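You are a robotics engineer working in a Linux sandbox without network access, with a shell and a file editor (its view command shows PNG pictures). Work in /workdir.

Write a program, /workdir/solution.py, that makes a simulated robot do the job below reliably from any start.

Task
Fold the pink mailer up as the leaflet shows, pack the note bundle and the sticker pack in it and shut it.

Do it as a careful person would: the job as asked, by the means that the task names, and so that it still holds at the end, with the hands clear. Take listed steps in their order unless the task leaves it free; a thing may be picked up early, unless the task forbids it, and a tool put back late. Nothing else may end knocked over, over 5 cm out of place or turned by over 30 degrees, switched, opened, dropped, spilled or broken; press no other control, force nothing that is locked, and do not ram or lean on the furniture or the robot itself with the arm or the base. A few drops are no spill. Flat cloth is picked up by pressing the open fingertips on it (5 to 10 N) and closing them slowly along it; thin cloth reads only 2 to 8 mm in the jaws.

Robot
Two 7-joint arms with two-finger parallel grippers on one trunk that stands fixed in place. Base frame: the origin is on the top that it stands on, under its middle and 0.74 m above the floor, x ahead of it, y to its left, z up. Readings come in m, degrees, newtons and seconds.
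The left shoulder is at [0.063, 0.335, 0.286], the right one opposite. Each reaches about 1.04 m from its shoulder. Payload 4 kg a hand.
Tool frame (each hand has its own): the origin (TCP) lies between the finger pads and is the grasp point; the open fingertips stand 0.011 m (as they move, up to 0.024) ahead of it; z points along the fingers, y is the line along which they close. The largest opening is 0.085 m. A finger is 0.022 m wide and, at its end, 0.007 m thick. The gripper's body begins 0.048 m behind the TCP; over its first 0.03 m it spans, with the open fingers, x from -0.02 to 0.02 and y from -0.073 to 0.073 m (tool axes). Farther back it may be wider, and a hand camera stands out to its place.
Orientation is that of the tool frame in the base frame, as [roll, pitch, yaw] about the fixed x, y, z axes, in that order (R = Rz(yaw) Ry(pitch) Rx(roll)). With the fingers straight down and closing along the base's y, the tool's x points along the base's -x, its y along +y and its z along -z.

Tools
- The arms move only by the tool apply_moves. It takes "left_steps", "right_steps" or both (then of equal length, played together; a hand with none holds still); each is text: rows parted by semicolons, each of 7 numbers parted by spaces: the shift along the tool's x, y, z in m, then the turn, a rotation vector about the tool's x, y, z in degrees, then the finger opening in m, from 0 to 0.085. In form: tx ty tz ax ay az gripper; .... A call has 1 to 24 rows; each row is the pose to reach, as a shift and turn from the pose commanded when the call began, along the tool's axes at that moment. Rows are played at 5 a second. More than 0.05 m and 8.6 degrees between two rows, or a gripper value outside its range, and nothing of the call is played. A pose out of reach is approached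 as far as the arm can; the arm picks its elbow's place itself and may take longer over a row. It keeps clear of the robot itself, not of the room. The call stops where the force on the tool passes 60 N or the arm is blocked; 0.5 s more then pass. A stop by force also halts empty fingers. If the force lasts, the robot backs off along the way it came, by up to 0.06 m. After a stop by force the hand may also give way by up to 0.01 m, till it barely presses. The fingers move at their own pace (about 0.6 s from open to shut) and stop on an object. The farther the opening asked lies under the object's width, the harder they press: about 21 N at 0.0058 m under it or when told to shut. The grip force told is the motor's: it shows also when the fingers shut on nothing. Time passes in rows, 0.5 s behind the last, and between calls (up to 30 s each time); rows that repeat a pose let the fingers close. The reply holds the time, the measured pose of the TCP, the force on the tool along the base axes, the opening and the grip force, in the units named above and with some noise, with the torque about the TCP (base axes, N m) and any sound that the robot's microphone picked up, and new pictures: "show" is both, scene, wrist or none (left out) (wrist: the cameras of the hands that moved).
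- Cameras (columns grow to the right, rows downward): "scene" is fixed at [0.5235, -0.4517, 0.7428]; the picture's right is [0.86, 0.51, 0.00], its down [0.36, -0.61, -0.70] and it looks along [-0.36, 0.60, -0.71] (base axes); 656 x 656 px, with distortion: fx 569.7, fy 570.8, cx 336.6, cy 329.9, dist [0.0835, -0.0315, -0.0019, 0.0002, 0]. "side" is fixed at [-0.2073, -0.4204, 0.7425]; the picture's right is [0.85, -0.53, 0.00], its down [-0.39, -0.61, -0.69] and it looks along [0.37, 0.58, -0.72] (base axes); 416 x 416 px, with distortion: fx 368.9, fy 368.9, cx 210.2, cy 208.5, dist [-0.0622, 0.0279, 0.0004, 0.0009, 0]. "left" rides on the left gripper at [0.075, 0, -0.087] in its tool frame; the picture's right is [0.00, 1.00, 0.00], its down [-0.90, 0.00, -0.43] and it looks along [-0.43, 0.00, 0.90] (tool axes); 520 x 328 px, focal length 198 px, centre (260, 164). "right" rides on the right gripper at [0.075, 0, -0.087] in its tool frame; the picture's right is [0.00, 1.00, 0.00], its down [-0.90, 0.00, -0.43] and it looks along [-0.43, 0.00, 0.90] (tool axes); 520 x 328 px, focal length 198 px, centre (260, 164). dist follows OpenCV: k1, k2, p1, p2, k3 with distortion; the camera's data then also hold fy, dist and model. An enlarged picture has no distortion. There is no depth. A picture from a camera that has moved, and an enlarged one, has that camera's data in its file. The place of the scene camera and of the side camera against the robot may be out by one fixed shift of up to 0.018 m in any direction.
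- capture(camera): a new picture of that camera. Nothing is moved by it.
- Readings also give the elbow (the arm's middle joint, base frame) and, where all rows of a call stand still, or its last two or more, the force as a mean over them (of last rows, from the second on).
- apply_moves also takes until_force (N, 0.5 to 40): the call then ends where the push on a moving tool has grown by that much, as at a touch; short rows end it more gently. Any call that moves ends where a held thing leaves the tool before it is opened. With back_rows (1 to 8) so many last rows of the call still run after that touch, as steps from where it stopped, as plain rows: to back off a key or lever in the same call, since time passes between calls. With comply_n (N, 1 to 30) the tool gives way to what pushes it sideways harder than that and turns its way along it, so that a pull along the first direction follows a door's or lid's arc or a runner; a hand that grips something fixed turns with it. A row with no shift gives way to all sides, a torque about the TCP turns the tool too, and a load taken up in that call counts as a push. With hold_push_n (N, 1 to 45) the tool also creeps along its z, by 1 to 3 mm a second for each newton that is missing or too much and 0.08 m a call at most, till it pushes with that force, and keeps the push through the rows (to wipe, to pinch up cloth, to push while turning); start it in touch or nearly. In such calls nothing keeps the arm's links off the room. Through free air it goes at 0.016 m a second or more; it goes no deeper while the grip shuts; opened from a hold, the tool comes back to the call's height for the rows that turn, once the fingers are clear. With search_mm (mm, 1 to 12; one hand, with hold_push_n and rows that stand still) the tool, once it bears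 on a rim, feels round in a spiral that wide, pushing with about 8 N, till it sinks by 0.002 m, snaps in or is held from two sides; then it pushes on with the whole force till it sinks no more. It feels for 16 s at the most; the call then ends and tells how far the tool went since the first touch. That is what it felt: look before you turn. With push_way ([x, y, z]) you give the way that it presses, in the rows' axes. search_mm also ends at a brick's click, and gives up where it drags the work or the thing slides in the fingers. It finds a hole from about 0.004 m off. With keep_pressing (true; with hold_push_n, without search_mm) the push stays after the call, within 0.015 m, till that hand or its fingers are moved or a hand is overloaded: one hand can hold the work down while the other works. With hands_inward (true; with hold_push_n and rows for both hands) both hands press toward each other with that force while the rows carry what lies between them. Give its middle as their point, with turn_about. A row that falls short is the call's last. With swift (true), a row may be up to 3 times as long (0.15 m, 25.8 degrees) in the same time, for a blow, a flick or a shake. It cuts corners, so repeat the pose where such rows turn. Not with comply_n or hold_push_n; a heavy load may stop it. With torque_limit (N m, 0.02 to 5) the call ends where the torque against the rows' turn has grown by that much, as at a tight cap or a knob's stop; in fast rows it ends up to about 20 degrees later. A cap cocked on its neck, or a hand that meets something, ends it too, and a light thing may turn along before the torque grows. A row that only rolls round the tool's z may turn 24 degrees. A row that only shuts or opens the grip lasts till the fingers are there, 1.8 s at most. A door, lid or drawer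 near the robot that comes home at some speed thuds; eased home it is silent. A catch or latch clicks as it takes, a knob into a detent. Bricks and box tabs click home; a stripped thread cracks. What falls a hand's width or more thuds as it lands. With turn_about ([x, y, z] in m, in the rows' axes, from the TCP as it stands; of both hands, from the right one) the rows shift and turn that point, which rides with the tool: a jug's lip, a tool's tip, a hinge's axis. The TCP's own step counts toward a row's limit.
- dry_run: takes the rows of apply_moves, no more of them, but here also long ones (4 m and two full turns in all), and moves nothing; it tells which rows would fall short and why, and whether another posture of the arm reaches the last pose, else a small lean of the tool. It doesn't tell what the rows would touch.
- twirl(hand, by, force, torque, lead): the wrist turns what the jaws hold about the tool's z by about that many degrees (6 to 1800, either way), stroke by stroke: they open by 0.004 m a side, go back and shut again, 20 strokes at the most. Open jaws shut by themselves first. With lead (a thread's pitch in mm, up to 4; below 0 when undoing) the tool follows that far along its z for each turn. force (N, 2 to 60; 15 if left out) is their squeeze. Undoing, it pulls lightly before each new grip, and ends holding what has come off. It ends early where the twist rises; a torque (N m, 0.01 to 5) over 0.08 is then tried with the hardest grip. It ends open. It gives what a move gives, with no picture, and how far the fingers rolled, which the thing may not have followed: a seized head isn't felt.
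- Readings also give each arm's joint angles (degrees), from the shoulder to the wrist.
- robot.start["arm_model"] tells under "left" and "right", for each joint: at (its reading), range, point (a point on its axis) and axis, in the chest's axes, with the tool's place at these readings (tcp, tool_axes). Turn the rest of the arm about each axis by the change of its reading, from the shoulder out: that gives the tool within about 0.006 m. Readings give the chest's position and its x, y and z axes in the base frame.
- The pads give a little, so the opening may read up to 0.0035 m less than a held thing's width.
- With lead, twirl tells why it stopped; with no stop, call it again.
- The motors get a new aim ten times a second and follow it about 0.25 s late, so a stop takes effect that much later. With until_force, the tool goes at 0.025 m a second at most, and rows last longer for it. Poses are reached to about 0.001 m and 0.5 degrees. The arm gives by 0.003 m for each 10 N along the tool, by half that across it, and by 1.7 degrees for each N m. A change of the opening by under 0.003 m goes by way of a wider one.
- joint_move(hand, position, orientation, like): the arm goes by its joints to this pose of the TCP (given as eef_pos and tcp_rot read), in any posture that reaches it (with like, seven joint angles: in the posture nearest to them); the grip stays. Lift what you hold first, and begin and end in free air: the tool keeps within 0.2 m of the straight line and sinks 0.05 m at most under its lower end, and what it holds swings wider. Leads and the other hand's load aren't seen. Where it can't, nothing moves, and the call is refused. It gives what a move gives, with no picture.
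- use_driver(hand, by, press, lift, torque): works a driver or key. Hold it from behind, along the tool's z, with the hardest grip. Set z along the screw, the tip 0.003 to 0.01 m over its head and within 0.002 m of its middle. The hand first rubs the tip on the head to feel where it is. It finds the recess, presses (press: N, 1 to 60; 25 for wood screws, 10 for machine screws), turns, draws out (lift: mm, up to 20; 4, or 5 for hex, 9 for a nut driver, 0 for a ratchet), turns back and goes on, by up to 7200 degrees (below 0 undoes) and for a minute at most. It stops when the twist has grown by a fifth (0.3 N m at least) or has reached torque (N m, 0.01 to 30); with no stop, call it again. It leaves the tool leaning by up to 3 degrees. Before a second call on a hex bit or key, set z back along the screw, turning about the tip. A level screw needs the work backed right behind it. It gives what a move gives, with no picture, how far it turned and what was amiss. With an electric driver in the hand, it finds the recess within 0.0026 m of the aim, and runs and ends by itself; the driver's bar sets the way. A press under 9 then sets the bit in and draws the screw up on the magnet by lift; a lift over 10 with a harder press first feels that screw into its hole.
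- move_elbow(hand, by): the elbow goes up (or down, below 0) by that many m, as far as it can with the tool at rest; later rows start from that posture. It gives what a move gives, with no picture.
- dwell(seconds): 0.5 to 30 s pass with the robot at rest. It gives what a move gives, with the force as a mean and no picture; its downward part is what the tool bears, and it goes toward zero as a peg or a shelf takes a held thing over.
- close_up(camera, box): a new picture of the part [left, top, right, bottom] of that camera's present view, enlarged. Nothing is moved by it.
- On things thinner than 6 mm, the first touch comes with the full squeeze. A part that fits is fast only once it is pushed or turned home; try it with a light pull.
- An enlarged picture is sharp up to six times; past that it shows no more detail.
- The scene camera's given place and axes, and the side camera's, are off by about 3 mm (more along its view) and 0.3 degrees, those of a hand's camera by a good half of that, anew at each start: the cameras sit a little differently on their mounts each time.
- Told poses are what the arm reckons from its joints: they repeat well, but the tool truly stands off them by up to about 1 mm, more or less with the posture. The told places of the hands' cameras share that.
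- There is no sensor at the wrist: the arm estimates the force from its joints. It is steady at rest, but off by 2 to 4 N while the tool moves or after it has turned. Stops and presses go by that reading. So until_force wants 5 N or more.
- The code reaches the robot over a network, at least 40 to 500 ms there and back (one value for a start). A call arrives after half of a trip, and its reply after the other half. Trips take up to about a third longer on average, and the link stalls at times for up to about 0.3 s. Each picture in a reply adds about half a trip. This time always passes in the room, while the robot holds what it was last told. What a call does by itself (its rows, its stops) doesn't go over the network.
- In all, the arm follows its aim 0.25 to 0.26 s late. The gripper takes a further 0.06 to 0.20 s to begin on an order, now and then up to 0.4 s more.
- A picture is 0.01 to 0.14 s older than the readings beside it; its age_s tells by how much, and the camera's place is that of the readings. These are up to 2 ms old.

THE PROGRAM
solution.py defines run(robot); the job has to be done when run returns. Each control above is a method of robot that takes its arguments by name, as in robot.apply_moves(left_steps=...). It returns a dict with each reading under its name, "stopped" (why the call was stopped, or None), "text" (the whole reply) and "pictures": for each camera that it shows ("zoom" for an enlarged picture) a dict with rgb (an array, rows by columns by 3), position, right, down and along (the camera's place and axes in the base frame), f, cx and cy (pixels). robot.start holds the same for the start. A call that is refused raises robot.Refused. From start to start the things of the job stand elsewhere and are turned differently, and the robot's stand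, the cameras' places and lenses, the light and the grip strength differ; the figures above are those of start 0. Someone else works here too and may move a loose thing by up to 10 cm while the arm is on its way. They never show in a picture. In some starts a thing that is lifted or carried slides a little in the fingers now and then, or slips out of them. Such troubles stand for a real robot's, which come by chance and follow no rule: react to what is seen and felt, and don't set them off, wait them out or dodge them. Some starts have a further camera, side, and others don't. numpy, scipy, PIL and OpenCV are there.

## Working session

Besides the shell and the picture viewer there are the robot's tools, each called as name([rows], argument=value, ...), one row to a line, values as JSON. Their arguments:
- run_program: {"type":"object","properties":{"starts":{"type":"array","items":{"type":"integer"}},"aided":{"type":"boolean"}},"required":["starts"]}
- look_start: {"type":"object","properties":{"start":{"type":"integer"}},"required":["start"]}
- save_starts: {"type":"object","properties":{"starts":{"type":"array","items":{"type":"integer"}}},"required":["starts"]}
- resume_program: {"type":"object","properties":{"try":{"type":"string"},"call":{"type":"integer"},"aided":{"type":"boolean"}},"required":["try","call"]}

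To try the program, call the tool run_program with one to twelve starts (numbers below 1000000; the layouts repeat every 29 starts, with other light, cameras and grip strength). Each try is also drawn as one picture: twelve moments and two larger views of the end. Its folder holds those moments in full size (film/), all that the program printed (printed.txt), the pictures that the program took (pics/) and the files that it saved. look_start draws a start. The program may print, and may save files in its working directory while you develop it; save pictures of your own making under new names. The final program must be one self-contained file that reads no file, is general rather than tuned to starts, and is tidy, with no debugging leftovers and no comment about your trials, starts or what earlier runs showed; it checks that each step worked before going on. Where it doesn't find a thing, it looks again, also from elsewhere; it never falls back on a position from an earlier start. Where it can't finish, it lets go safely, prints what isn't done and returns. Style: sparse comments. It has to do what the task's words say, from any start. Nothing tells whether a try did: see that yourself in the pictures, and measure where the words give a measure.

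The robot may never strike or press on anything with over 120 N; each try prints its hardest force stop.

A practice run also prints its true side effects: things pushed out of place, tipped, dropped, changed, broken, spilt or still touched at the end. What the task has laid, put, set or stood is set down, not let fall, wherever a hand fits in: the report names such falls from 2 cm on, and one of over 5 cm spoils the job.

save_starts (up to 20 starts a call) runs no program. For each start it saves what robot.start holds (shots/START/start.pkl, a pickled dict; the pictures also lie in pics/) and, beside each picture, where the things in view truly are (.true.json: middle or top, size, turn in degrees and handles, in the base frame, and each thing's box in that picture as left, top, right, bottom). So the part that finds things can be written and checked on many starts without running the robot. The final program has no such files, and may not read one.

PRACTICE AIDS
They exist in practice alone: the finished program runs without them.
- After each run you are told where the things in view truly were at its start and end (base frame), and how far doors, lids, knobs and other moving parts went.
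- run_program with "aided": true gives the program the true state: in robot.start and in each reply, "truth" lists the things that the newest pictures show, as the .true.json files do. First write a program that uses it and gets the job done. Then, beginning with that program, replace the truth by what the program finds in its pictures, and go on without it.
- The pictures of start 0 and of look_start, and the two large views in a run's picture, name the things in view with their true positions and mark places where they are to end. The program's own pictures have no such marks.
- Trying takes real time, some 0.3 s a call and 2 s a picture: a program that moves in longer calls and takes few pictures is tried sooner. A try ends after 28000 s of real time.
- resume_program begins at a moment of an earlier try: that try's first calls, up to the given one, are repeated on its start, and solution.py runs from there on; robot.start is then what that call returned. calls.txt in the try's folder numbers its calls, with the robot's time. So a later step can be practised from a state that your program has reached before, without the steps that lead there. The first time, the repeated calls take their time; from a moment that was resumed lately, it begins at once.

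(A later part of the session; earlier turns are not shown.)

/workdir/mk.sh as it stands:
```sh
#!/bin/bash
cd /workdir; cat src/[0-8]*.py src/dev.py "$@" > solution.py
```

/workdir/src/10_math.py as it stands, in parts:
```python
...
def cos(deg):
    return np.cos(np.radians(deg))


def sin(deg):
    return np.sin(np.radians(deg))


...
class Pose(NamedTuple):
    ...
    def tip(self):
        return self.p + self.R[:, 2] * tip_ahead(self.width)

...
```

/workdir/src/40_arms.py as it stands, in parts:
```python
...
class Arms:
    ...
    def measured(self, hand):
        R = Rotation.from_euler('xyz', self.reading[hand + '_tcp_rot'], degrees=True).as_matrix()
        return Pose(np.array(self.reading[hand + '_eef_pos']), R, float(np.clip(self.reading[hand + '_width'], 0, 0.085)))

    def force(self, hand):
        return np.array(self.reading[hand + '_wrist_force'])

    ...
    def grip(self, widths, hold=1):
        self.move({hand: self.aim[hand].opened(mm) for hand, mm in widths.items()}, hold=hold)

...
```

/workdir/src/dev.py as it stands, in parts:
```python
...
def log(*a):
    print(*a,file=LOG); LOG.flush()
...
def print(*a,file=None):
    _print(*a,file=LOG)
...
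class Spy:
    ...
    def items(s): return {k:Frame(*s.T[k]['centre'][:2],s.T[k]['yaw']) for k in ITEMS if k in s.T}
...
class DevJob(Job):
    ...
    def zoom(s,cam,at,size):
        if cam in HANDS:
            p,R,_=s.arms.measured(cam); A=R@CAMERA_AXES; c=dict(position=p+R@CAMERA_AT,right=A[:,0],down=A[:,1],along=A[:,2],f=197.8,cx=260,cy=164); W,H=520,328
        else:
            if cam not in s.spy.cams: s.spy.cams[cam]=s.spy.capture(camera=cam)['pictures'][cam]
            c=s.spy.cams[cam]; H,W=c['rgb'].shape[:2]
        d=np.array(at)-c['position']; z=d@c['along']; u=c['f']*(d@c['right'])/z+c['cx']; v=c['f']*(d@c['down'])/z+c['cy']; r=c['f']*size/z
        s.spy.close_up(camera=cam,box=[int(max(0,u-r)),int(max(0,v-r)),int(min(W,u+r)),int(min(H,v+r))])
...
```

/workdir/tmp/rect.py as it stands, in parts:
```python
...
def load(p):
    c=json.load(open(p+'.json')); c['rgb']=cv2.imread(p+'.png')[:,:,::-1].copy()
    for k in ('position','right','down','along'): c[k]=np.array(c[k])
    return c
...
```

```bash
cd /workdir && cat src/40_arms.py src/30_card.py
```

```text
# ---------------------------------------------------------------- moving the arms

def mirrored(x, y, z, azimuth):
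    return {hand: TABLE.pose((x, y * s, z), azimuth * s, width=85) for hand, s in SIGN.items()}


REST = mirrored(280, 150, 210, 90)
AWAY = mirrored(330, 320, 240, 60)
FAR = mirrored(270, 520, 260, 40)
SURVEY = [mirrored(310, 190, 300, 10), mirrored(310, 190, 300, 110)]
LOAD = chain((-0.03, 0, 0.01), (0.03, 0, 0.01), 0.024, 4)


def blend(a, b, f):
    turn = Rotation.from_matrix(a.R.T @ b.R).as_rotvec()
    return Pose(a.p + f * (b.p - a.p), a.R @ Rotation.from_rotvec(f * turn).as_matrix(),
                a.width + f * (b.width - a.width))


def rows_between(a, b, step=0.045):
    turn = np.degrees(np.arccos(np.clip((np.trace(a.R.T @ b.R) - 1) / 2, -1, 1)))
    return max(np.linalg.norm(b.p - a.p) / step, turn / 8.2)


def swing(hand, a, b, roll, height, bulge, straight):
    """Rows that lift the fingertips to a height, go straight or round the shoulder and come down on b."""
    ends = []
    for pose, joint in ((a, roll), (b, posture(hand, b)[1])):
        azimuth, lean = azimuth_and_lean(pose.R)
        w = pose.p - WRIST * pose.R[:, 2] - SHOULDER[hand]
        unwound = heading(w) - SIGN[hand] * joint
        ends.append([heading(w), np.hypot(*w[:2]), max(height, pose.tip[2]), unwound + wrap(azimuth - unwound),
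                     *lean, pose.width, 180 * len(ends)])
    way = [a]
    for bearing, radius, level, azimuth, lx, ly, width, phase in np.linspace(*ends, 25):
        R = upright(azimuth, (lx, ly))
        wrist = SHOULDER[hand] + (radius + bulge * sin(phase)) * np.array([cos(bearing), sin(bearing), 0])
        pose = Pose(a.p + (b.p - a.p) * phase / 180 + X * bulge * sin(phase) if straight else wrist + WRIST * R[:, 2], R, width)
        way.append(pose.shifted(Z * (level - pose.tip[2])))
    way.append(b)
    cost = np.cumsum([0] + [rows_between(p, q) + 1e-9 for p, q in zip(way, way[1:])])
    marks = np.interp(np.linspace(0, cost[-1], int(cost[-1] * 1.02) + 2)[1:], cost, np.arange(len(way)))
    return [blend(way[int(m)], way[min(int(m) + 1, len(way) - 1)], m % 1) for m in marks]


def lack_of_room(gaps):
    """By how much a way comes nearer to something than 2 cm, or than its own ends are."""
    return np.clip(min(gaps[0], gaps[-1]) - 0.002, -0.008, 0.02) - min(gaps)


class Arms:
    def __init__(self, robot):
        self.robot = robot
        self.reading = robot.start
        self.aim = {hand: self.measured(hand) for hand in HANDS}
        self.laden = None
        self.anchored = set()
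        self.clicks = 0

    def measured(self, hand):
        R = Rotation.from_euler('xyz', self.reading[hand + '_tcp_rot'], degrees=True).as_matrix()
        return Pose(np.array(self.reading[hand + '_eef_pos']), R, float(np.clip(self.reading[hand + '_width'], 0, 0.085)))

    def force(self, hand):
        return np.array(self.reading[hand + '_wrist_force'])

    def resync(self, hands):
        for hand in hands:
            self.aim[hand] = self.measured(hand)._replace(width=self.aim[hand].width)

    def _play(self, rows, **options):
        for hand, poses in rows.items():
            p, R, _ = self.aim[hand]
            options[hand + '_steps'] = '; '.join(' '.join('%.5f' % v for v in (
                *R.T @ (pose.p - p), *Rotation.from_matrix(R.T @ pose.R).as_rotvec(degrees=True),
                np.clip(pose.width, 0, 0.085))) for pose in poses)
        try:
            self.reading = self.robot.apply_moves(**options)
        except self.robot.Refused as refusal:
            raise Trouble('a move was refused: %s' % refusal)
        stop = self.reading['stopped']
        done = len(next(iter(rows.values())))
        if stop:
            told = re.search(r'in row (\d+)', self.reading['text'])
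            done = min(done, int(told.group(1))) if told else done
        for hand, poses in rows.items():
            self.aim[hand] = poses[done - 1]
        self.anchored -= set(rows)
        if stop:
            self.resync(set(HANDS) - self.anchored)
        self.clicks += self.reading['text'].partition('heard:')[2].partition('\n')[0].count('click')
        return done, stop

    def _rows(self, paths, step):
        rows = {hand: [self.aim[hand]] for hand in paths}
        for i in range(max(map(len, paths.values()))):
            legs = {hand: (rows[hand][-1], path[min(i, len(path) - 1)]) for hand, path in paths.items()}
            count = max(int(rows_between(a, b, step * MM) - 1e-6) + 1 for a, b in legs.values())
            for hand, (a, b) in legs.items():
                rows[hand] += [blend(a, b, (k + 1) / count) for k in range(count)]
        return {hand: poses[1:] for hand, poses in rows.items()}

    def move(self, paths, step=45, hold=0, **options):
        """Lead the hands through their poses in step with each other, by step mm a row; tells whether a touch ended it."""
        rows = self._rows({hand: [path] if isinstance(path, Pose) else path for hand, path in paths.items()}, step)
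        rows = {hand: poses + poses[-1:] * hold for hand, poses in rows.items()}
        stops = 0
        while any(rows.values()):
            still = {hand: [pose] for hand, pose in self.aim.items() if hand not in self.anchored}
            done, stop = self._play({hand: poses[:24] for hand, poses in rows.items()}, **options)
            if stop and 'left the tool' in str(stop) and stops < 8 and not self.laden:
                # Card that springs off a pad stops the call and slackens both hands.
                stops += 1
                rows = self._rows({**still, **{hand: poses[done - 1:] for hand, poses in rows.items()}}, step)
            elif stop and 'until_force' in options:
                return True
            elif stop:
                raise Trouble('a move was stopped: %s' % stop)
            else:
                self._check_reach(rows)
                rows = {hand: poses[done:] for hand, poses in rows.items()}
        return False

    def _check_reach(self, hands):
        text = self.reading['text']
        self.resync(hand for hand in hands if hand + ' hand out of reach' in text)
        if any(float(m) > 0.007 or float(turn) > 4 for m, turn in re.findall(r'short by ([\d.]+) m and ([\d.]+) deg', text)):
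            raise OutOfReach('a hand fell short of its place')

    def grip(self, widths, hold=1):
        self.move({hand: self.aim[hand].opened(mm) for hand, mm in widths.items()}, hold=hold)

    def wait(self, seconds):
        self.reading = self.robot.dwell(seconds=seconds)

    def anchor(self, hand, newtons):
        """Keep a hand pressing down till it is next moved, also when the other one is stopped."""
        aim = self.aim[hand]
        self._play({hand: [aim] * 3}, hold_push_n=newtons, push_way=(aim.R.T @ -Z).tolist(), keep_pressing=True)
        self.anchored = {hand}

    def route(self, hand, start, goal, obstacles, floor, laden=False):
        """The first swing that keeps clear, or else the clearest one, with its lack of room."""
        roll = self.reading[hand + '_joint angles'][6] if start is self.aim[hand] else posture(hand, start)[1]
        routes = []
        laden = laden or hand == self.laden
        load = LOAD if laden else LOAD[:0]
        for height, bulge in product((0.0, 0.07, 0.12, 0.18, 0.25), (0, 0.05, 0.1, 0.15) if laden else (0, 0.1)):
            rows = swing(hand, start, goal, roll, max(height, floor), bulge, laden)
            balls = [np.vstack([moving_balls(hand, pose), carried(load, pose)]) for pose in [start] + rows]
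            balls = [b for ends in zip(balls, balls[1:]) for b in np.linspace(*ends, 4, endpoint=False)] + balls[-1:]
            lack = max(lack_of_room([gap(b, group) for b in balls]) for group in obstacles)
            routes.append((max(lack, -MM * min(posture(hand, pose)[2] for pose in rows), 0), rows))
            if routes[-1][0] == 0:
                break
        return min(routes, key=lambda route: route[0])

    def _plans(self, goals, obstacles, floor):
        """Ways to the goals, each with its lack of room: together, in turn, or with one hand stepping aside first."""
        def in_turn(*legs):
            at, lack, moves = dict(self.aim), 0.0, []
            for hand, goal in legs:
                other = arm_balls(OTHER[hand], at[OTHER[hand]])
                route = self.route(hand, at[hand], goal, obstacles + [other], floor)
                at[hand], lack = goal, max(lack, route[0])
                moves.append({hand: route[1]})
            return lack, moves

        if len(goals) == 2:
            lacks, ways = zip(*(self.route(hand, self.aim[hand], goals[hand], obstacles, floor) for hand in HANDS))
            spare = [max(map(len, ways)) - len(way) for way in ways]
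            for waits in ((0, 0), spare, (spare[0] + 6, 0), (0, spare[1] + 6)):
                left, right = ([self.aim[hand]] * (wait + 1) + way for hand, wait, way in zip(HANDS, waits, ways))
                gaps = [gap(arm_balls('left', left[min(i, len(left) - 1)]), arm_balls('right', right[min(i, len(right) - 1)]))
                        for i in range(max(len(left), len(right)))]
                yield max(*lacks, lack_of_room(gaps)), [{'left': left[1:], 'right': right[1:]}]
        for order in permutations(goals.items()):
            yield in_turn(*order)
        ends = {**self.aim, **goals}
        for hand in HANDS:
            yield in_turn((hand, AWAY[hand]), (OTHER[hand], ends[OTHER[hand]]), (hand, ends[hand]))
        for out, back in product(permutations(AWAY.items()), permutations(ends.items())):
            yield in_turn(*out, *back)

    def travel(self, goals, obstacles, floor):
        self.resync(goals)
        best = (np.inf, [])
        for plan in self._plans(goals, [FIXTURES] + obstacles, floor):
            best = min(best, plan, key=lambda p: p[0] + 0.001 * len(p[1]))
            if best[0] <= 0.003:
                break
        if best[0] > 0.008:
            raise OutOfReach('there is no clear way for the hands')
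        for paths in best[1]:
            self.move(paths)
        self.resync(goals)
        for hand in goals:
            self._unwind(hand)

    def _unwind(self, hand):
        """With the upper arm upright, the first and third joints drift against each other; turn them back."""
        first, second, third, *rest = self.reading[hand + '_joint angles']
        if abs(third) > 50 and self.aim[hand].tip[2] > 0.19:
            with suppress(self.robot.Refused):
                self.reading = self.robot.joint_move(
                    hand=hand, position=self.reading[hand + '_eef_pos'], orientation=self.reading[hand + '_tcp_rot'],
                    like=[float(wrap(first - third)), second * cos(third), 0, *rest])
            self.resync([hand])


# ---------------------------------------------------------------- the mailer
# Its frame: x along the front wall, y toward the lid, mm. A side is +1 or -1, the sign of x.

THICK = 1.6
SIDES = ((-1, 'left'), (1, 'right'))


class Panel(NamedTuple):
    parent: object
    outward: tuple
    hinge: float
    outline: np.ndarray


def _panels():
    def both(half):
        return np.array(half + [(-x, y) for x, y in reversed(half)], float)

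    notch = [(10 * cos(a), -112.3 + 10 * sin(a)) for a in (0, 35, 70)]
    corner = [(53 + 20 * cos(a), 253.5 + 20 * sin(a)) for a in (0, 30, 60, 90)]
    panels = {
        'base': Panel(None, (0, 0), 0, both([(85.7, -56), (85.7, 56)])),
        'front': Panel('base', (0, -1), 56, both([(83.5, -56), (83.5, -112.3)] + notch)),
        'back': Panel('base', (0, 1), 56, both([(83.5, 56), (83.5, 112.9)])),
        'lid': Panel('back', (0, 1), 112.9, both([(77.5, 112.9), (77.5, 222.4)])),
        'flap': Panel('lid', (0, 1), 222.4, both([(73.3, 222.4)] + corner))}
    ear = np.array([(83.5, 57), (131, 57), (135, 61), (135, 95.5), (110, 109.3), (83.5, 111.3)])
    wing = np.array([(77.5, 114), (90, 117), (100, 123), (110, 134), (126, 161), (126, 199), (77.5, 217)])
    for s in (1, -1):
        def across(half):
            return both([(y, x) for x, y in half])[:, ::-1] * [s, 1]

        panels['front ear', s] = Panel('front', (s, 0), 83.5, ear * [s, -1])
        panels['back ear', s] = Panel('back', (s, 0), 83.5, ear * [s, 1])
        panels['wing', s] = Panel('lid', (s, 0), 77.5, wing * [s, 1])
        panels['outer', s] = Panel('base', (s, 0), 85.7, across([(85.7, 56.3), (142.8, 56.3)]))
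        panels['rim', s] = Panel(('outer', s), (s, 0), 142.8, across([(142.8, 54), (147.6, 54)]))
        panels['inner', s] = Panel(('rim', s), (s, 0), 147.6, across([(147.6, 53.5), (203.2, 50.5)]))
    return panels


PANELS = _panels()


def placements(angles):
    """For each panel, the turn and shift that take it from the flat blank to where these crease angles put it."""
    placed = {'base': (np.eye(3), Z * THICK / 2)}
    for name, panel in PANELS.items():
        if panel.parent:
            out = np.array([*panel.outward, 0.0])
            turn = rot([out[1], -out[0], 0], angles.get(name, 0.0))
            R, t = placed[panel.parent]
            placed[name] = (R @ turn, t + R @ (out - turn @ out) * panel.hinge)
    return placed


def on_panel(placement, points):
    R, t = placement
    return np.asarray(points, float) @ R[:, :2].T + t


def beads(corners, step):
    """Points along the sides of a polygon."""
    return np.vstack([np.linspace(a, b, int(np.linalg.norm(b - a) / step) + 1, endpoint=False)
                      for a, b in zip(corners, np.roll(corners, -1, 0))])


def _dots(outline, step=12.0):
    low, high = outline.min(0), outline.max(0)
    grid = product(np.arange(low[0] + step, high[0], step), np.arange(low[1] + step, high[1], step))
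    return np.vstack([beads(outline, step)] + [p for p in grid if cv2.pointPolygonTest(outline.astype(np.float32), p, False) > 0])


DOTS = {name: _dots(panel.outline) for name, panel in PANELS.items()}
BEADS = {name: beads(panel.outline, 5) for name, panel in PANELS.items()}


def card_faces(frame, angles):
    turn, shift = rot(Z, frame.yaw).T * MM, frame.at((0, 0, 0))
    return [on_panel(placement, BEADS[name]) @ turn + shift for name, placement in placements(angles).items()]


def card_balls(frame, angles, names=PANELS):
    placed = placements(angles)
    points = frame.at(np.vstack([on_panel(placed[name], DOTS[name]) for name in names]))
    return np.c_[points, np.full(len(points), 0.001)]


ITEMS = {'note bundle': (86, 49), 'sticker pack': (60, 44)}
ITEM_HEIGHT = 17
BAND = (27, 49)


def item_balls(name, place):
    x, y = np.array(ITEMS[name]) / 2 - 7
    points = place.at([(*p, ITEM_HEIGHT / 2) for p in product(np.linspace(-x, x, 5), (-y, 0, y))])
    return np.c_[points, np.full(len(points), 0.009)]


def block_faces(size, place):
    """The top, the two long sides and the two ends."""
    low = np.array([(1, 1, 0), (-1, 1, 0), (-1, -1, 0), (1, -1, 0)]) * (*size, 0) / 2
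    top = low + Z * ITEM_HEIGHT
    return [place.at(beads(np.array(face), 4)) for face in [top] + [(low[i - 1], low[i], top[i], top[i - 1]) for i in (1, 3, 0, 2)]]
```

```bash
cd /workdir && cat > exp/g1.py <<'E'
N0=193
def main(j):
    a=j.arms; m=a.measured('right'); log(m.tip.round(4), m.width, a.force('right'), j.spy.start['text'][-500:])
    j.spy.capture(camera='right'); j.spy.capture(camera='scene')
    j.zoom('scene',m.tip+[0,-0.06,0.03],0.16)
    a.grip({'right':55}); m=a.measured('right'); log(m.tip.round(4), m.width, a.force('right'),a.reading['right_moment'])
    j.spy.capture(camera='right')
    a.grip({'right':45}); m=a.measured('right'); log(m.tip.round(4), m.width, a.force('right'),a.reading['right_moment'])
    j.spy.capture(camera='right')
E
./mk.sh exp/g1.py; ls runs/067_start85 | head -5
```

```text
calls.txt
film
film.png
log.txt
look002.pkl
```

resume_program(try="067_start85", call=193, aided=true)

```text
start 85: the program ran to its end; ended at 395 s after 8 calls; force stops 0; side effects: wj wall front is still touched; wj bundle is still touched; picture: runs/068_start85/film.png
truly, at the start (base frame, m): pink mailer middle [0.166, 0.001, 0.001], turned 59.0 degrees; note bundle middle [0.216, -0.354, 0.009], turned -99.0 degrees; pink mailer inside top [0.163, 0.003, 0.002], turned 59.0 degrees; sticker pack middle [0.144, 0.259, 0.009], turned -35.0 degrees; pink mailer right front ear middle [0.292, 0.052, 0.001], turned to -0.0 degrees (shut 90.0, open 0.0); pink mailer right inner wall middle [0.256, 0.152, 0.001], turned to 0.0 degrees (shut 90.0, open 0.0); pink mailer right wall top middle [0.24, 0.126, 0.001], turned to 0.0 degrees (shut 90.0, open 0.0); pink mailer right outer wall middle [0.225, 0.1, 0.001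], turned to -0.0 degrees (shut 90.0, open 0.0); pink mailer front wall middle [0.238, -0.042, 0.001], turned to 0.0 degrees (shut 90.0, open 0.0); pink mailer right back ear middle [0.15, 0.136, 0.001], turned to 0.0 degrees (shut 90.0, open 0.0); pink mailer left front ear middle [0.182, -0.134, 0.001], turned to -0.0 degrees (shut 90.0, open 0.0)
truly, at the end (base frame, m): pink mailer middle [0.222, 0.002, 0.001], turned 89.0 degrees; note bundle middle [0.167, -0.381, 0.009], turned -91.0 degrees; pink mailer inside top [0.218, 0.002, 0.002], turned 89.0 degrees; sticker pack middle [0.161, -0.259, 0.009], turned 29.0 degrees; slotted wall middle [0.17, -0.538, 0.05], turned 91.0 degrees; plywood wall middle [0.134, -0.545, 0.044], turned 90.0 degrees; plywood wall middle [0.096, -0.545, 0.044], turned 90.0 degrees; plywood wall middle [0.058, -0.545, 0.044], turned 90.0 degrees; pink mailer left lid wing middle [0.136, -0.095, 0.107], turned to 0.3 degrees (shut 90.0, open 0.0); pink mailer left back ear middle [0.19, -0.081, 0.028], turned to 89.5 degrees (shut 90.0, open 0.0); pink mailer left outer wall middle [0.221, -0.084, 0.03], turned to 89.5 degrees (shut 90.0, open 0.0); pink mailer left wall top middle [0.221, -0.082, 0.058], turned to 92.3 degrees (shut 90.0, open 0.0); pink mailer left inner wall middle [0.221, -0.079, 0.03], turned to 87.0 degrees (shut 90.0, open 0.0); pink mailer right wall top middle [0.223, 0.086, 0.058], turned to 91.9 degrees (shut 90.0, open 0.0); pink mailer left front ear middle [0.254, -0.082, 0.03], turned to 89.5 degrees (shut 90.0, open 0.0); pink mailer right lid wing middle [0.139, 0.102, 0.107], turned to 0.0 degrees (shut 90.0, open 0.0)
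truly, parts that move: pink mailer right front ear turns from 90 (shut) to 0 (open) degrees: -0 at the start, -22.1 to 156.4 on the way, 89.5 at the end; pink mailer right inner wall turns from 90 (shut) to 0 (open) degrees: 0 at the start, 0 to 129.9 on the way, 87.3 at the end; pink mailer right wall top turns from 90 (shut) to 0 (open) degrees: 0 at the start, -0.1 to 93.2 on the way, 91.9 at the end; pink mailer right outer wall turns from 90 (shut) to 0 (open) degrees: -0 at the start, -0.2 to 90.5 on the way, 89.5 at the end; pink mailer front wall turns from 90 (shut) to 0 (open) degrees: 0 at the start, 0 to 147 on the way, 86.1 at the end; pink mailer right back ear turns from 90 (shut) to 0 (open) degrees: 0 at the start, -23 to 153.4 on the way, 89.5 at the end; pink mailer left front ear turns from 90 (shut) to 0 (open) degrees: -0 at the start, -22.1 to 156.5 on the way, 89.5 at the end; pink mailer left outer wall turns from 90 (shut) to 0 (open) degrees: -0 at the start, -0 to 90.6 on the way, 89.5 at the end
```

```bash
cd /workdir && cat runs/068_start85/log.txt | cut -c1-250; ls runs/068_start85/pics | grep png; python - <<'E'
import cv2,glob,numpy as np
f=sorted(glob.glob('/workdir/runs/068_start85/pics/*.png'))
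im=[cv2.imread(x) for x in f if 'zoom' in x or 'right' in x][-4:]
im=[cv2.resize(i,(520,int(520*i.shape[0]/i.shape[1]))) for i in im]
H=max(i.shape[0] for i in im); im=[np.vstack([i,np.zeros((H-i.shape[0],520,3),np.uint8)]) for i in im]
cv2.imwrite('/workdir/tmp/m.png',np.vstack([np.hstack(im[:2]),np.hstack(im[2:4])]))
E
```

```text
[ 0.1704 -0.3873  0.0247] 0.0696 [ 0.4 -0.2 31.4] w: [0.0551, 0.336, 0.7071]
right_eef_pos: [0.1726, -0.3939, 0.0394]
right_tcp_rot: [170.8, 23.8, -93.6]
right_wrist_force: [0.4, -0.2, 31.4]
right_moment: [-3.63, 0.3, -0.26]
right_width: 0.0696
right_finger_force: 0.0
right_joint angles: [-51.7, 34.5, -0.6, 144.3, -19.0, 26.5, -21.7]
right_elbow: [0.203, -0.5199, 0.633]
right joints allow a turn about the tool's z of: [240.0, -320.0]
chest position: [0.0, 0.0, 0.2856]
chest axes: [[1.0, 0.0, 0.0002], [0.0, 1.0, -0.0005], [-0.0002, 0.0005, 1.0]]
[ 0.1701 -0.3855  0.0213] 0.0556 [-0.2 -0.2 32.4] [-3.76, 0.15, -0.2]
[ 0.1695 -0.3847  0.0198] 0.0448 [-0.2  0.3 30.9] [-3.65, 0.25, -0.18]
229_right.png
230_scene.png
231_scene.png
232_zoom.png
234_right.png
236_right.png
```

View /workdir/tmp/m.png

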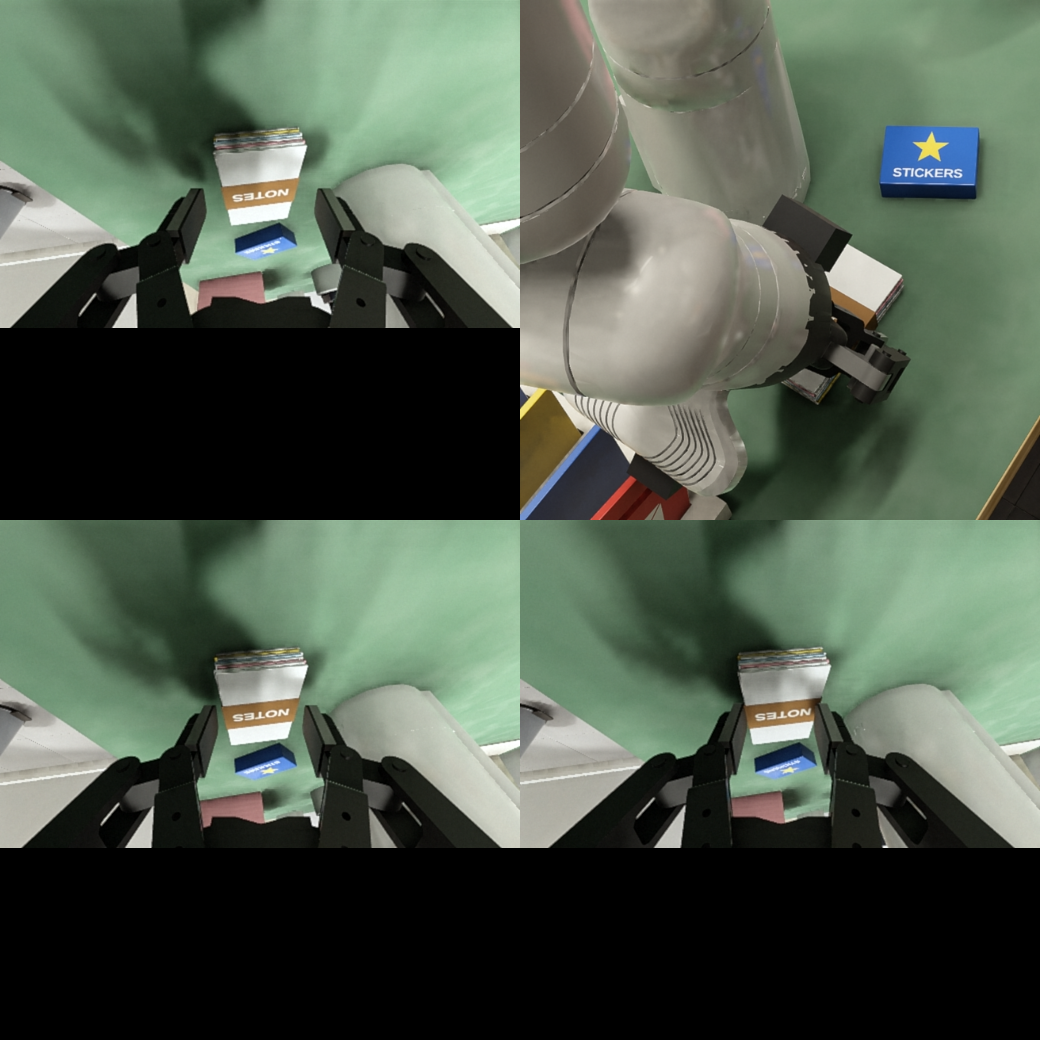

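```bash
cd /workdir; python - <<'E'
import json,glob,numpy as np,collections
D=collections.defaultdict(list)
for s in range(29):
    seen=set()
    for f in glob.glob(f'/workdir/shots/{s}/pics/*.true.json'):
        T=json.load(open(f)); T=T if isinstance(T,list) else T.get('things',T)
        for t in T:
            if 'mailer' in t['name'] or 'centre' not in t or 'size' not in t: continue
            k=(t['name'],tuple(t['centre']))
            if k in seen: continue
            seen.add(k)
            c=np.array(t['centre']); z=np.array(t['size']); y=np.radians(t.get('yaw',0)); ex=abs(np.cos(y))*z[0]/2+abs(np.sin(y))*z[1]/2; ey=abs(np.sin(y))*z[0]/2+abs(np.cos(y))*z[1]/2
            D[t['name']].append([c[0]-ex,c[0]+ex,c[1]-ey,c[1]+ey,c[2]+z[2]/2])
for k,v in D.items():
    v=np.array(v); print(k,len(v),'x %.3f..%.3f y %.3f..%.3f top %.3f'%(v[:,0].min(),v[:,1].max(),v[:,2].min(),v[:,3].max(),v[:,4].max()))
E
```

```text
note bundle 29 x -0.032..0.360 y -0.434..0.327 top 0.019
sticker pack 29 x 0.003..0.348 y -0.457..0.448 top 0.018
slotted wall 6 x 0.220..0.274 y -0.582..-0.459 top 0.081
leaflet 5 x 0.389..0.625 y -0.385..0.303 top 0.266
plywood wall 4 x 0.144..0.186 y -0.582..-0.509 top 0.081
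```

View /workdir/runs/067_start85/film.png

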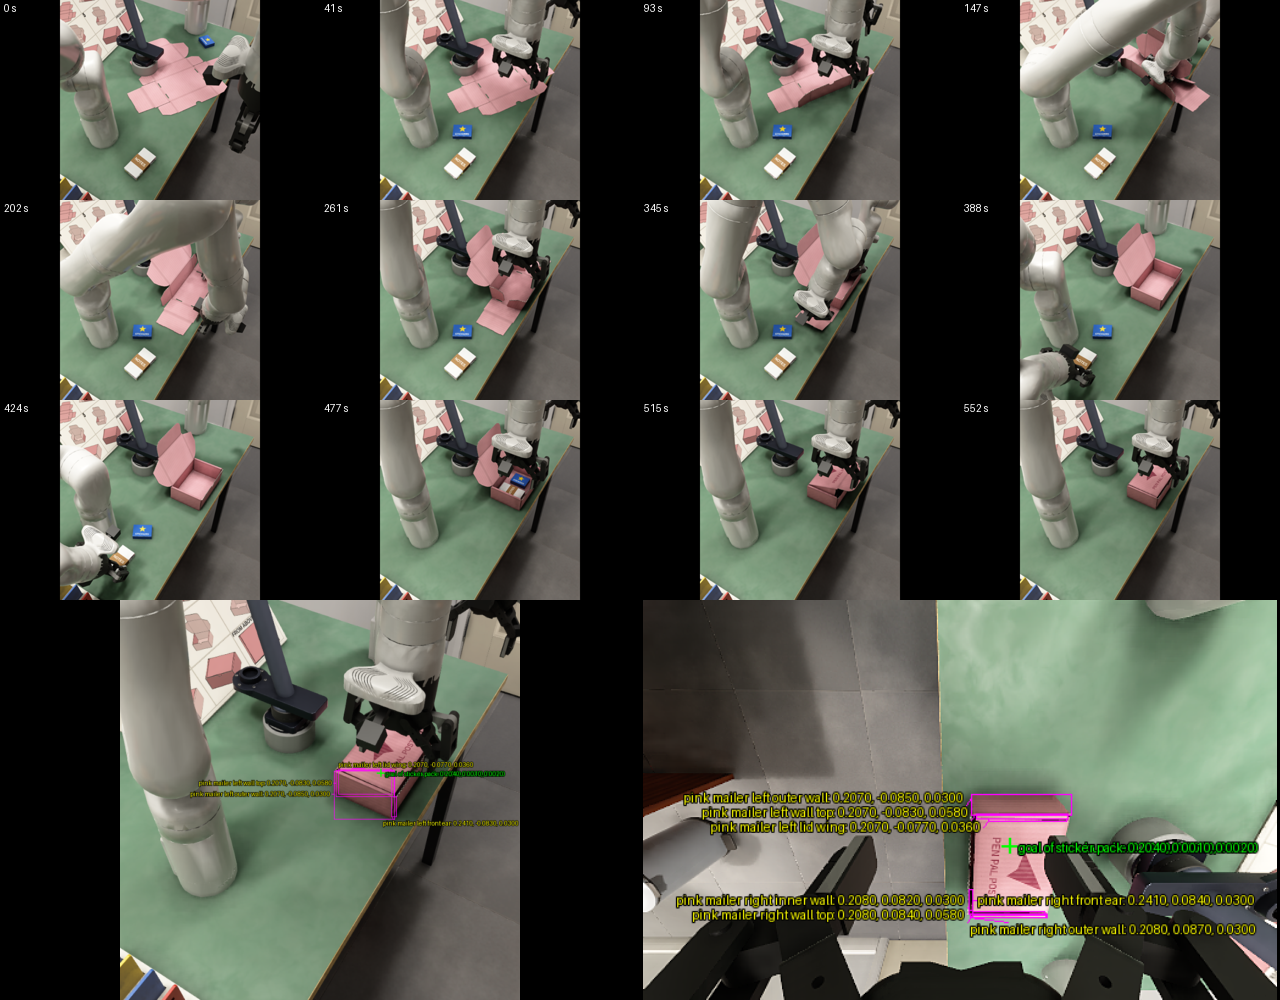

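```bash
cd /workdir && cat > tmp/c1.py <<'E'
import pickle,glob,numpy as np,collections
L=collections.defaultdict(dict); names=collections.defaultdict(float)
for R in sorted(glob.glob('/workdir/runs/0[56]*_start*')):
    f=sorted(glob.glob(R+'/look*.pkl'))
    if len(f)<3: continue
    s=int(R.split('start')[1])%29
    T=pickle.load(open(f[-1],'rb')).get('T',{}); T0=pickle.load(open(f[1],'rb')).get('T',{})
    for n,t in {**T,**{k:v for k,v in T0.items() if k in('note bundle','sticker pack')}}.items():
        if 'size' not in t or 'now' in t or 'mailer' in n or 'centre' not in t: continue
        c=np.array(t['centre']); z=np.array(t['size']); y=np.radians(t.get('yaw',0)); ex=abs(np.cos(y))*z[0]/2+abs(np.sin(y))*z[1]/2; ey=abs(np.sin(y))*z[0]/2+abs(np.cos(y))*z[1]/2
        L[s][n]=[c[0]-ex,c[0]+ex,c[1]-ey,c[1]+ey,c[2]+z[2]/2]; names[n]=max(names[n],L[s][n][4])
print(dict(names))
for s in sorted(L):
    print(s,' '.join('%s[%d..%d,%d]'%(n[:4],v[0]*1e3,v[1]*1e3,1e3*(v[2] if (v[2]>0)!=(n[:4] in('note','stic')) else v[3])) for n,v in sorted(L[s].items()) if n[:4] in ('note','stic','slot')))
E
python tmp/c1.py; cat tmp/t5.py; cat tmp/vd.py
```

```text
{'note bundle': np.float64(0.018500000000000003), 'sticker pack': np.float64(0.0175), 'slotted wall': np.float64(0.08149999999999999), 'leaflet': np.float64(0.2655), 'plywood wall': np.float64(0.08149999999999999), 'flag': np.float64(0.0595), 'post box base': np.float64(0.02), 'grooved post': np.float64(0.09)}
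0 note[-32..52,-236] slot[220..224,-408] stic[207..276,408]
1 note[149..238,-343] slot[220..224,-508] stic[14..83,252]
3 note[186..273,278] slot[76..80,508] stic[240..300,-237]
8 note[245..324,306] slot[76..80,508] stic[164..237,-259]
9 note[-5..77,-188] slot[220..224,-408] stic[134..199,400]
10 note[245..344,-314] slot[270..274,-458] stic[148..209,247]
11 note[92..149,253] slot[76..80,408] stic[175..244,-399]
12 note[150..235,-356] slot[220..224,-508] stic[139..214,292]
13 note[126..215,327] slot[76..80,408] stic[182..251,-400]
14 note[62..131,-239] slot[220..224,-408] stic[256..329,342]
15 note[224..287,-325] slot[220..224,-458] stic[186..253,370]
16 note[181..238,252] slot[76..80,408] stic[207..260,-457]
17 note[119..214,-343] slot[220..224,-508] stic[159..222,292]
18 note[105..182,-266] slot[220..224,-408] stic[207..272,364]
19 note[126..181,-292] slot[220..224,-458] stic[222..297,433]
20 note[114..197,-305] slot[270..274,-408] stic[210..257,407]
21 note[152..249,-330] slot[220..224,-408] stic[212..285,398]
22 note[219..314,-337] slot[220..224,-508] stic[3..76,239]
23 note[55..152,-227] slot[270..274,-458] stic[287..348,392]
24 note[199..272,-362] slot[220..224,-508] stic[173..226,376]
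25 note[122..199,-368] slot[220..224,-508] stic[196..269,301]
26 note[112..201,-212] slot[220..224,-408] stic[132..179,448]
27 note[185..246,-400] slot[169..174,-508] stic[106..181,294]
28 note[222..317,-434] slot[220..224,-508] stic[165..238,362]
exec(open('/workdir/tmp/vd.py').read())
o=[]
for run in sys.argv[1:]:
    R=[rec(f) for f in sorted(glob.glob(f'/workdir/runs/{run}/look*.pkl'))[:2]]; n=int(run.split('t')[-1])%29
    j=Job(Fake(n)); j.check=lambda *a:0; j.travel(REST,0.2); V=views_of(R[0])+views_of(R[1]); j.discover(V); print(n,end=' ')
    def mv(name,g,c): j.items[name]=Frame(*g.put.tip[:2],heading(g.put.R[:,0])+90*(g.width!=ITEMS[name][1])); print(name[0],g.hand[0],g.put.tip[:2].round(2),end=' ')
    j.move_item=mv
    for k in ITEMS:
        try:
            if k not in j.items: print(k,'LOST',end=' ')
            if not j.is_clear(k): j.clear_away(k)
        except Stuck as e: print(e,end=' ')
    print('|',end=' ')
    im=np.dstack([j.bare*255]*3).astype(np.uint8)
    for k in j.items:
        for r,c in zip(*cells(item_balls(k,j.items[k]))): cv2.circle(im,(int(c),int(r)),3,(0,0,255),-1)
    o.append(im[::-1,::-1])
while len(o)%5: o.append(o[0]*0)
cv2.imwrite('m.png',cv2.resize(np.vstack([np.hstack(o[i:i+5]) for i in range(0,len(o),5)]),None,fx=.6,fy=.6,interpolation=cv2.INTER_AREA))
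# dataset helpers for offline vision
exec(open('/workdir/tmp/fake.py').read())
np.set_printoptions(precision=2,suppress=True,linewidth=200)
def rec(f):
    r=pickle.load(open(f,'rb'))
    for c in r['pics'].values(): c['rgb']=cv2.imdecode(c['rgb'],1)
    r['hands']={h:Pose(*v) for h,v in r['hands'].items()}; return r
def recs(run): return [rec(f) for f in sorted(glob.glob(f'/workdir/runs/{run}/look*.pkl'))]
RUNS=sorted({f.split('/')[-2] for f in glob.glob('/workdir/runs/*/look001.pkl')})
def shot(n):
    r=Fake(n); T=things(n); F=lambda t:(*t['centre'][:2],t['yaw'])
    return dict(pics={k:v for k,v in r.start['pictures'].items() if k!='side'},hands=r.pose,tframe=F(T['pink mailer']),tangles={},titems={k:F(T[k]) for k in ITEMS if k in T})
def short(k): return k if isinstance(k,str) else ''.join(w[0] for w in k[0].split())+'-+'[k[1]>0]
def views_of(r,mounts=None):
    body=np.vstack([FIXTURES]+[arm_balls(h,r['hands'][h]) for h in HANDS])
    return [View(c,p,body,(mounts or {}).get(c,np.zeros(6))) for c,p in r['pics'].items()]
def err(f,t,sym=360):
    t=Frame(*t); return np.r_[t.local((f.x,f.y,0))[:2],(f.yaw-t.yaw+sym/2)%sym-sym/2]
def draw(r,v,faces,size=640,colour='pink',reach=3):
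    p=r['pics'][v.camera]; im=p['rgb']
    if 'dist' in p: im=cv2.undistort(im,np.vstack([np.c_[np.diag(v.focal),v.centre],Z]),np.array(p['dist']))
    im=im[:,:,::-1].copy(); im[~v.clear]=im[~v.clear]*0.7+np.array([60,20,0])
    px,sc=v.project(np.vstack(faces)); q=px[sc>0].clip(0,v.shape[::-1]); c=(q.min(0)+q.max(0))/2; k=size/((q.max(0)-q.min(0)).max()+30)
    out=cv2.warpAffine(im,np.c_[np.eye(2)*k,size/2-k*c],(size,size),flags=cv2.INTER_CUBIC)
    f,n,t=v.edges(faces,colour,reach); T=lambda a:tuple(np.round((a-c)*k+size/2).astype(int).tolist())
    for a in px[sc>0]: cv2.circle(out,T(a),1,(255,0,0),-1)
    for a in t: cv2.circle(out,T(a),1,(0,255,255),-1)
    return out
def calib(R):
    V=views_of(R[0])+views_of(R[1]); H=[v for v in V if v.camera!='scene']; m,f=find_mailer(H,{},range(-180,180,5)); f=fit_mailer(H,f,{},{},1)[0]; return calibrate(V,f)
```

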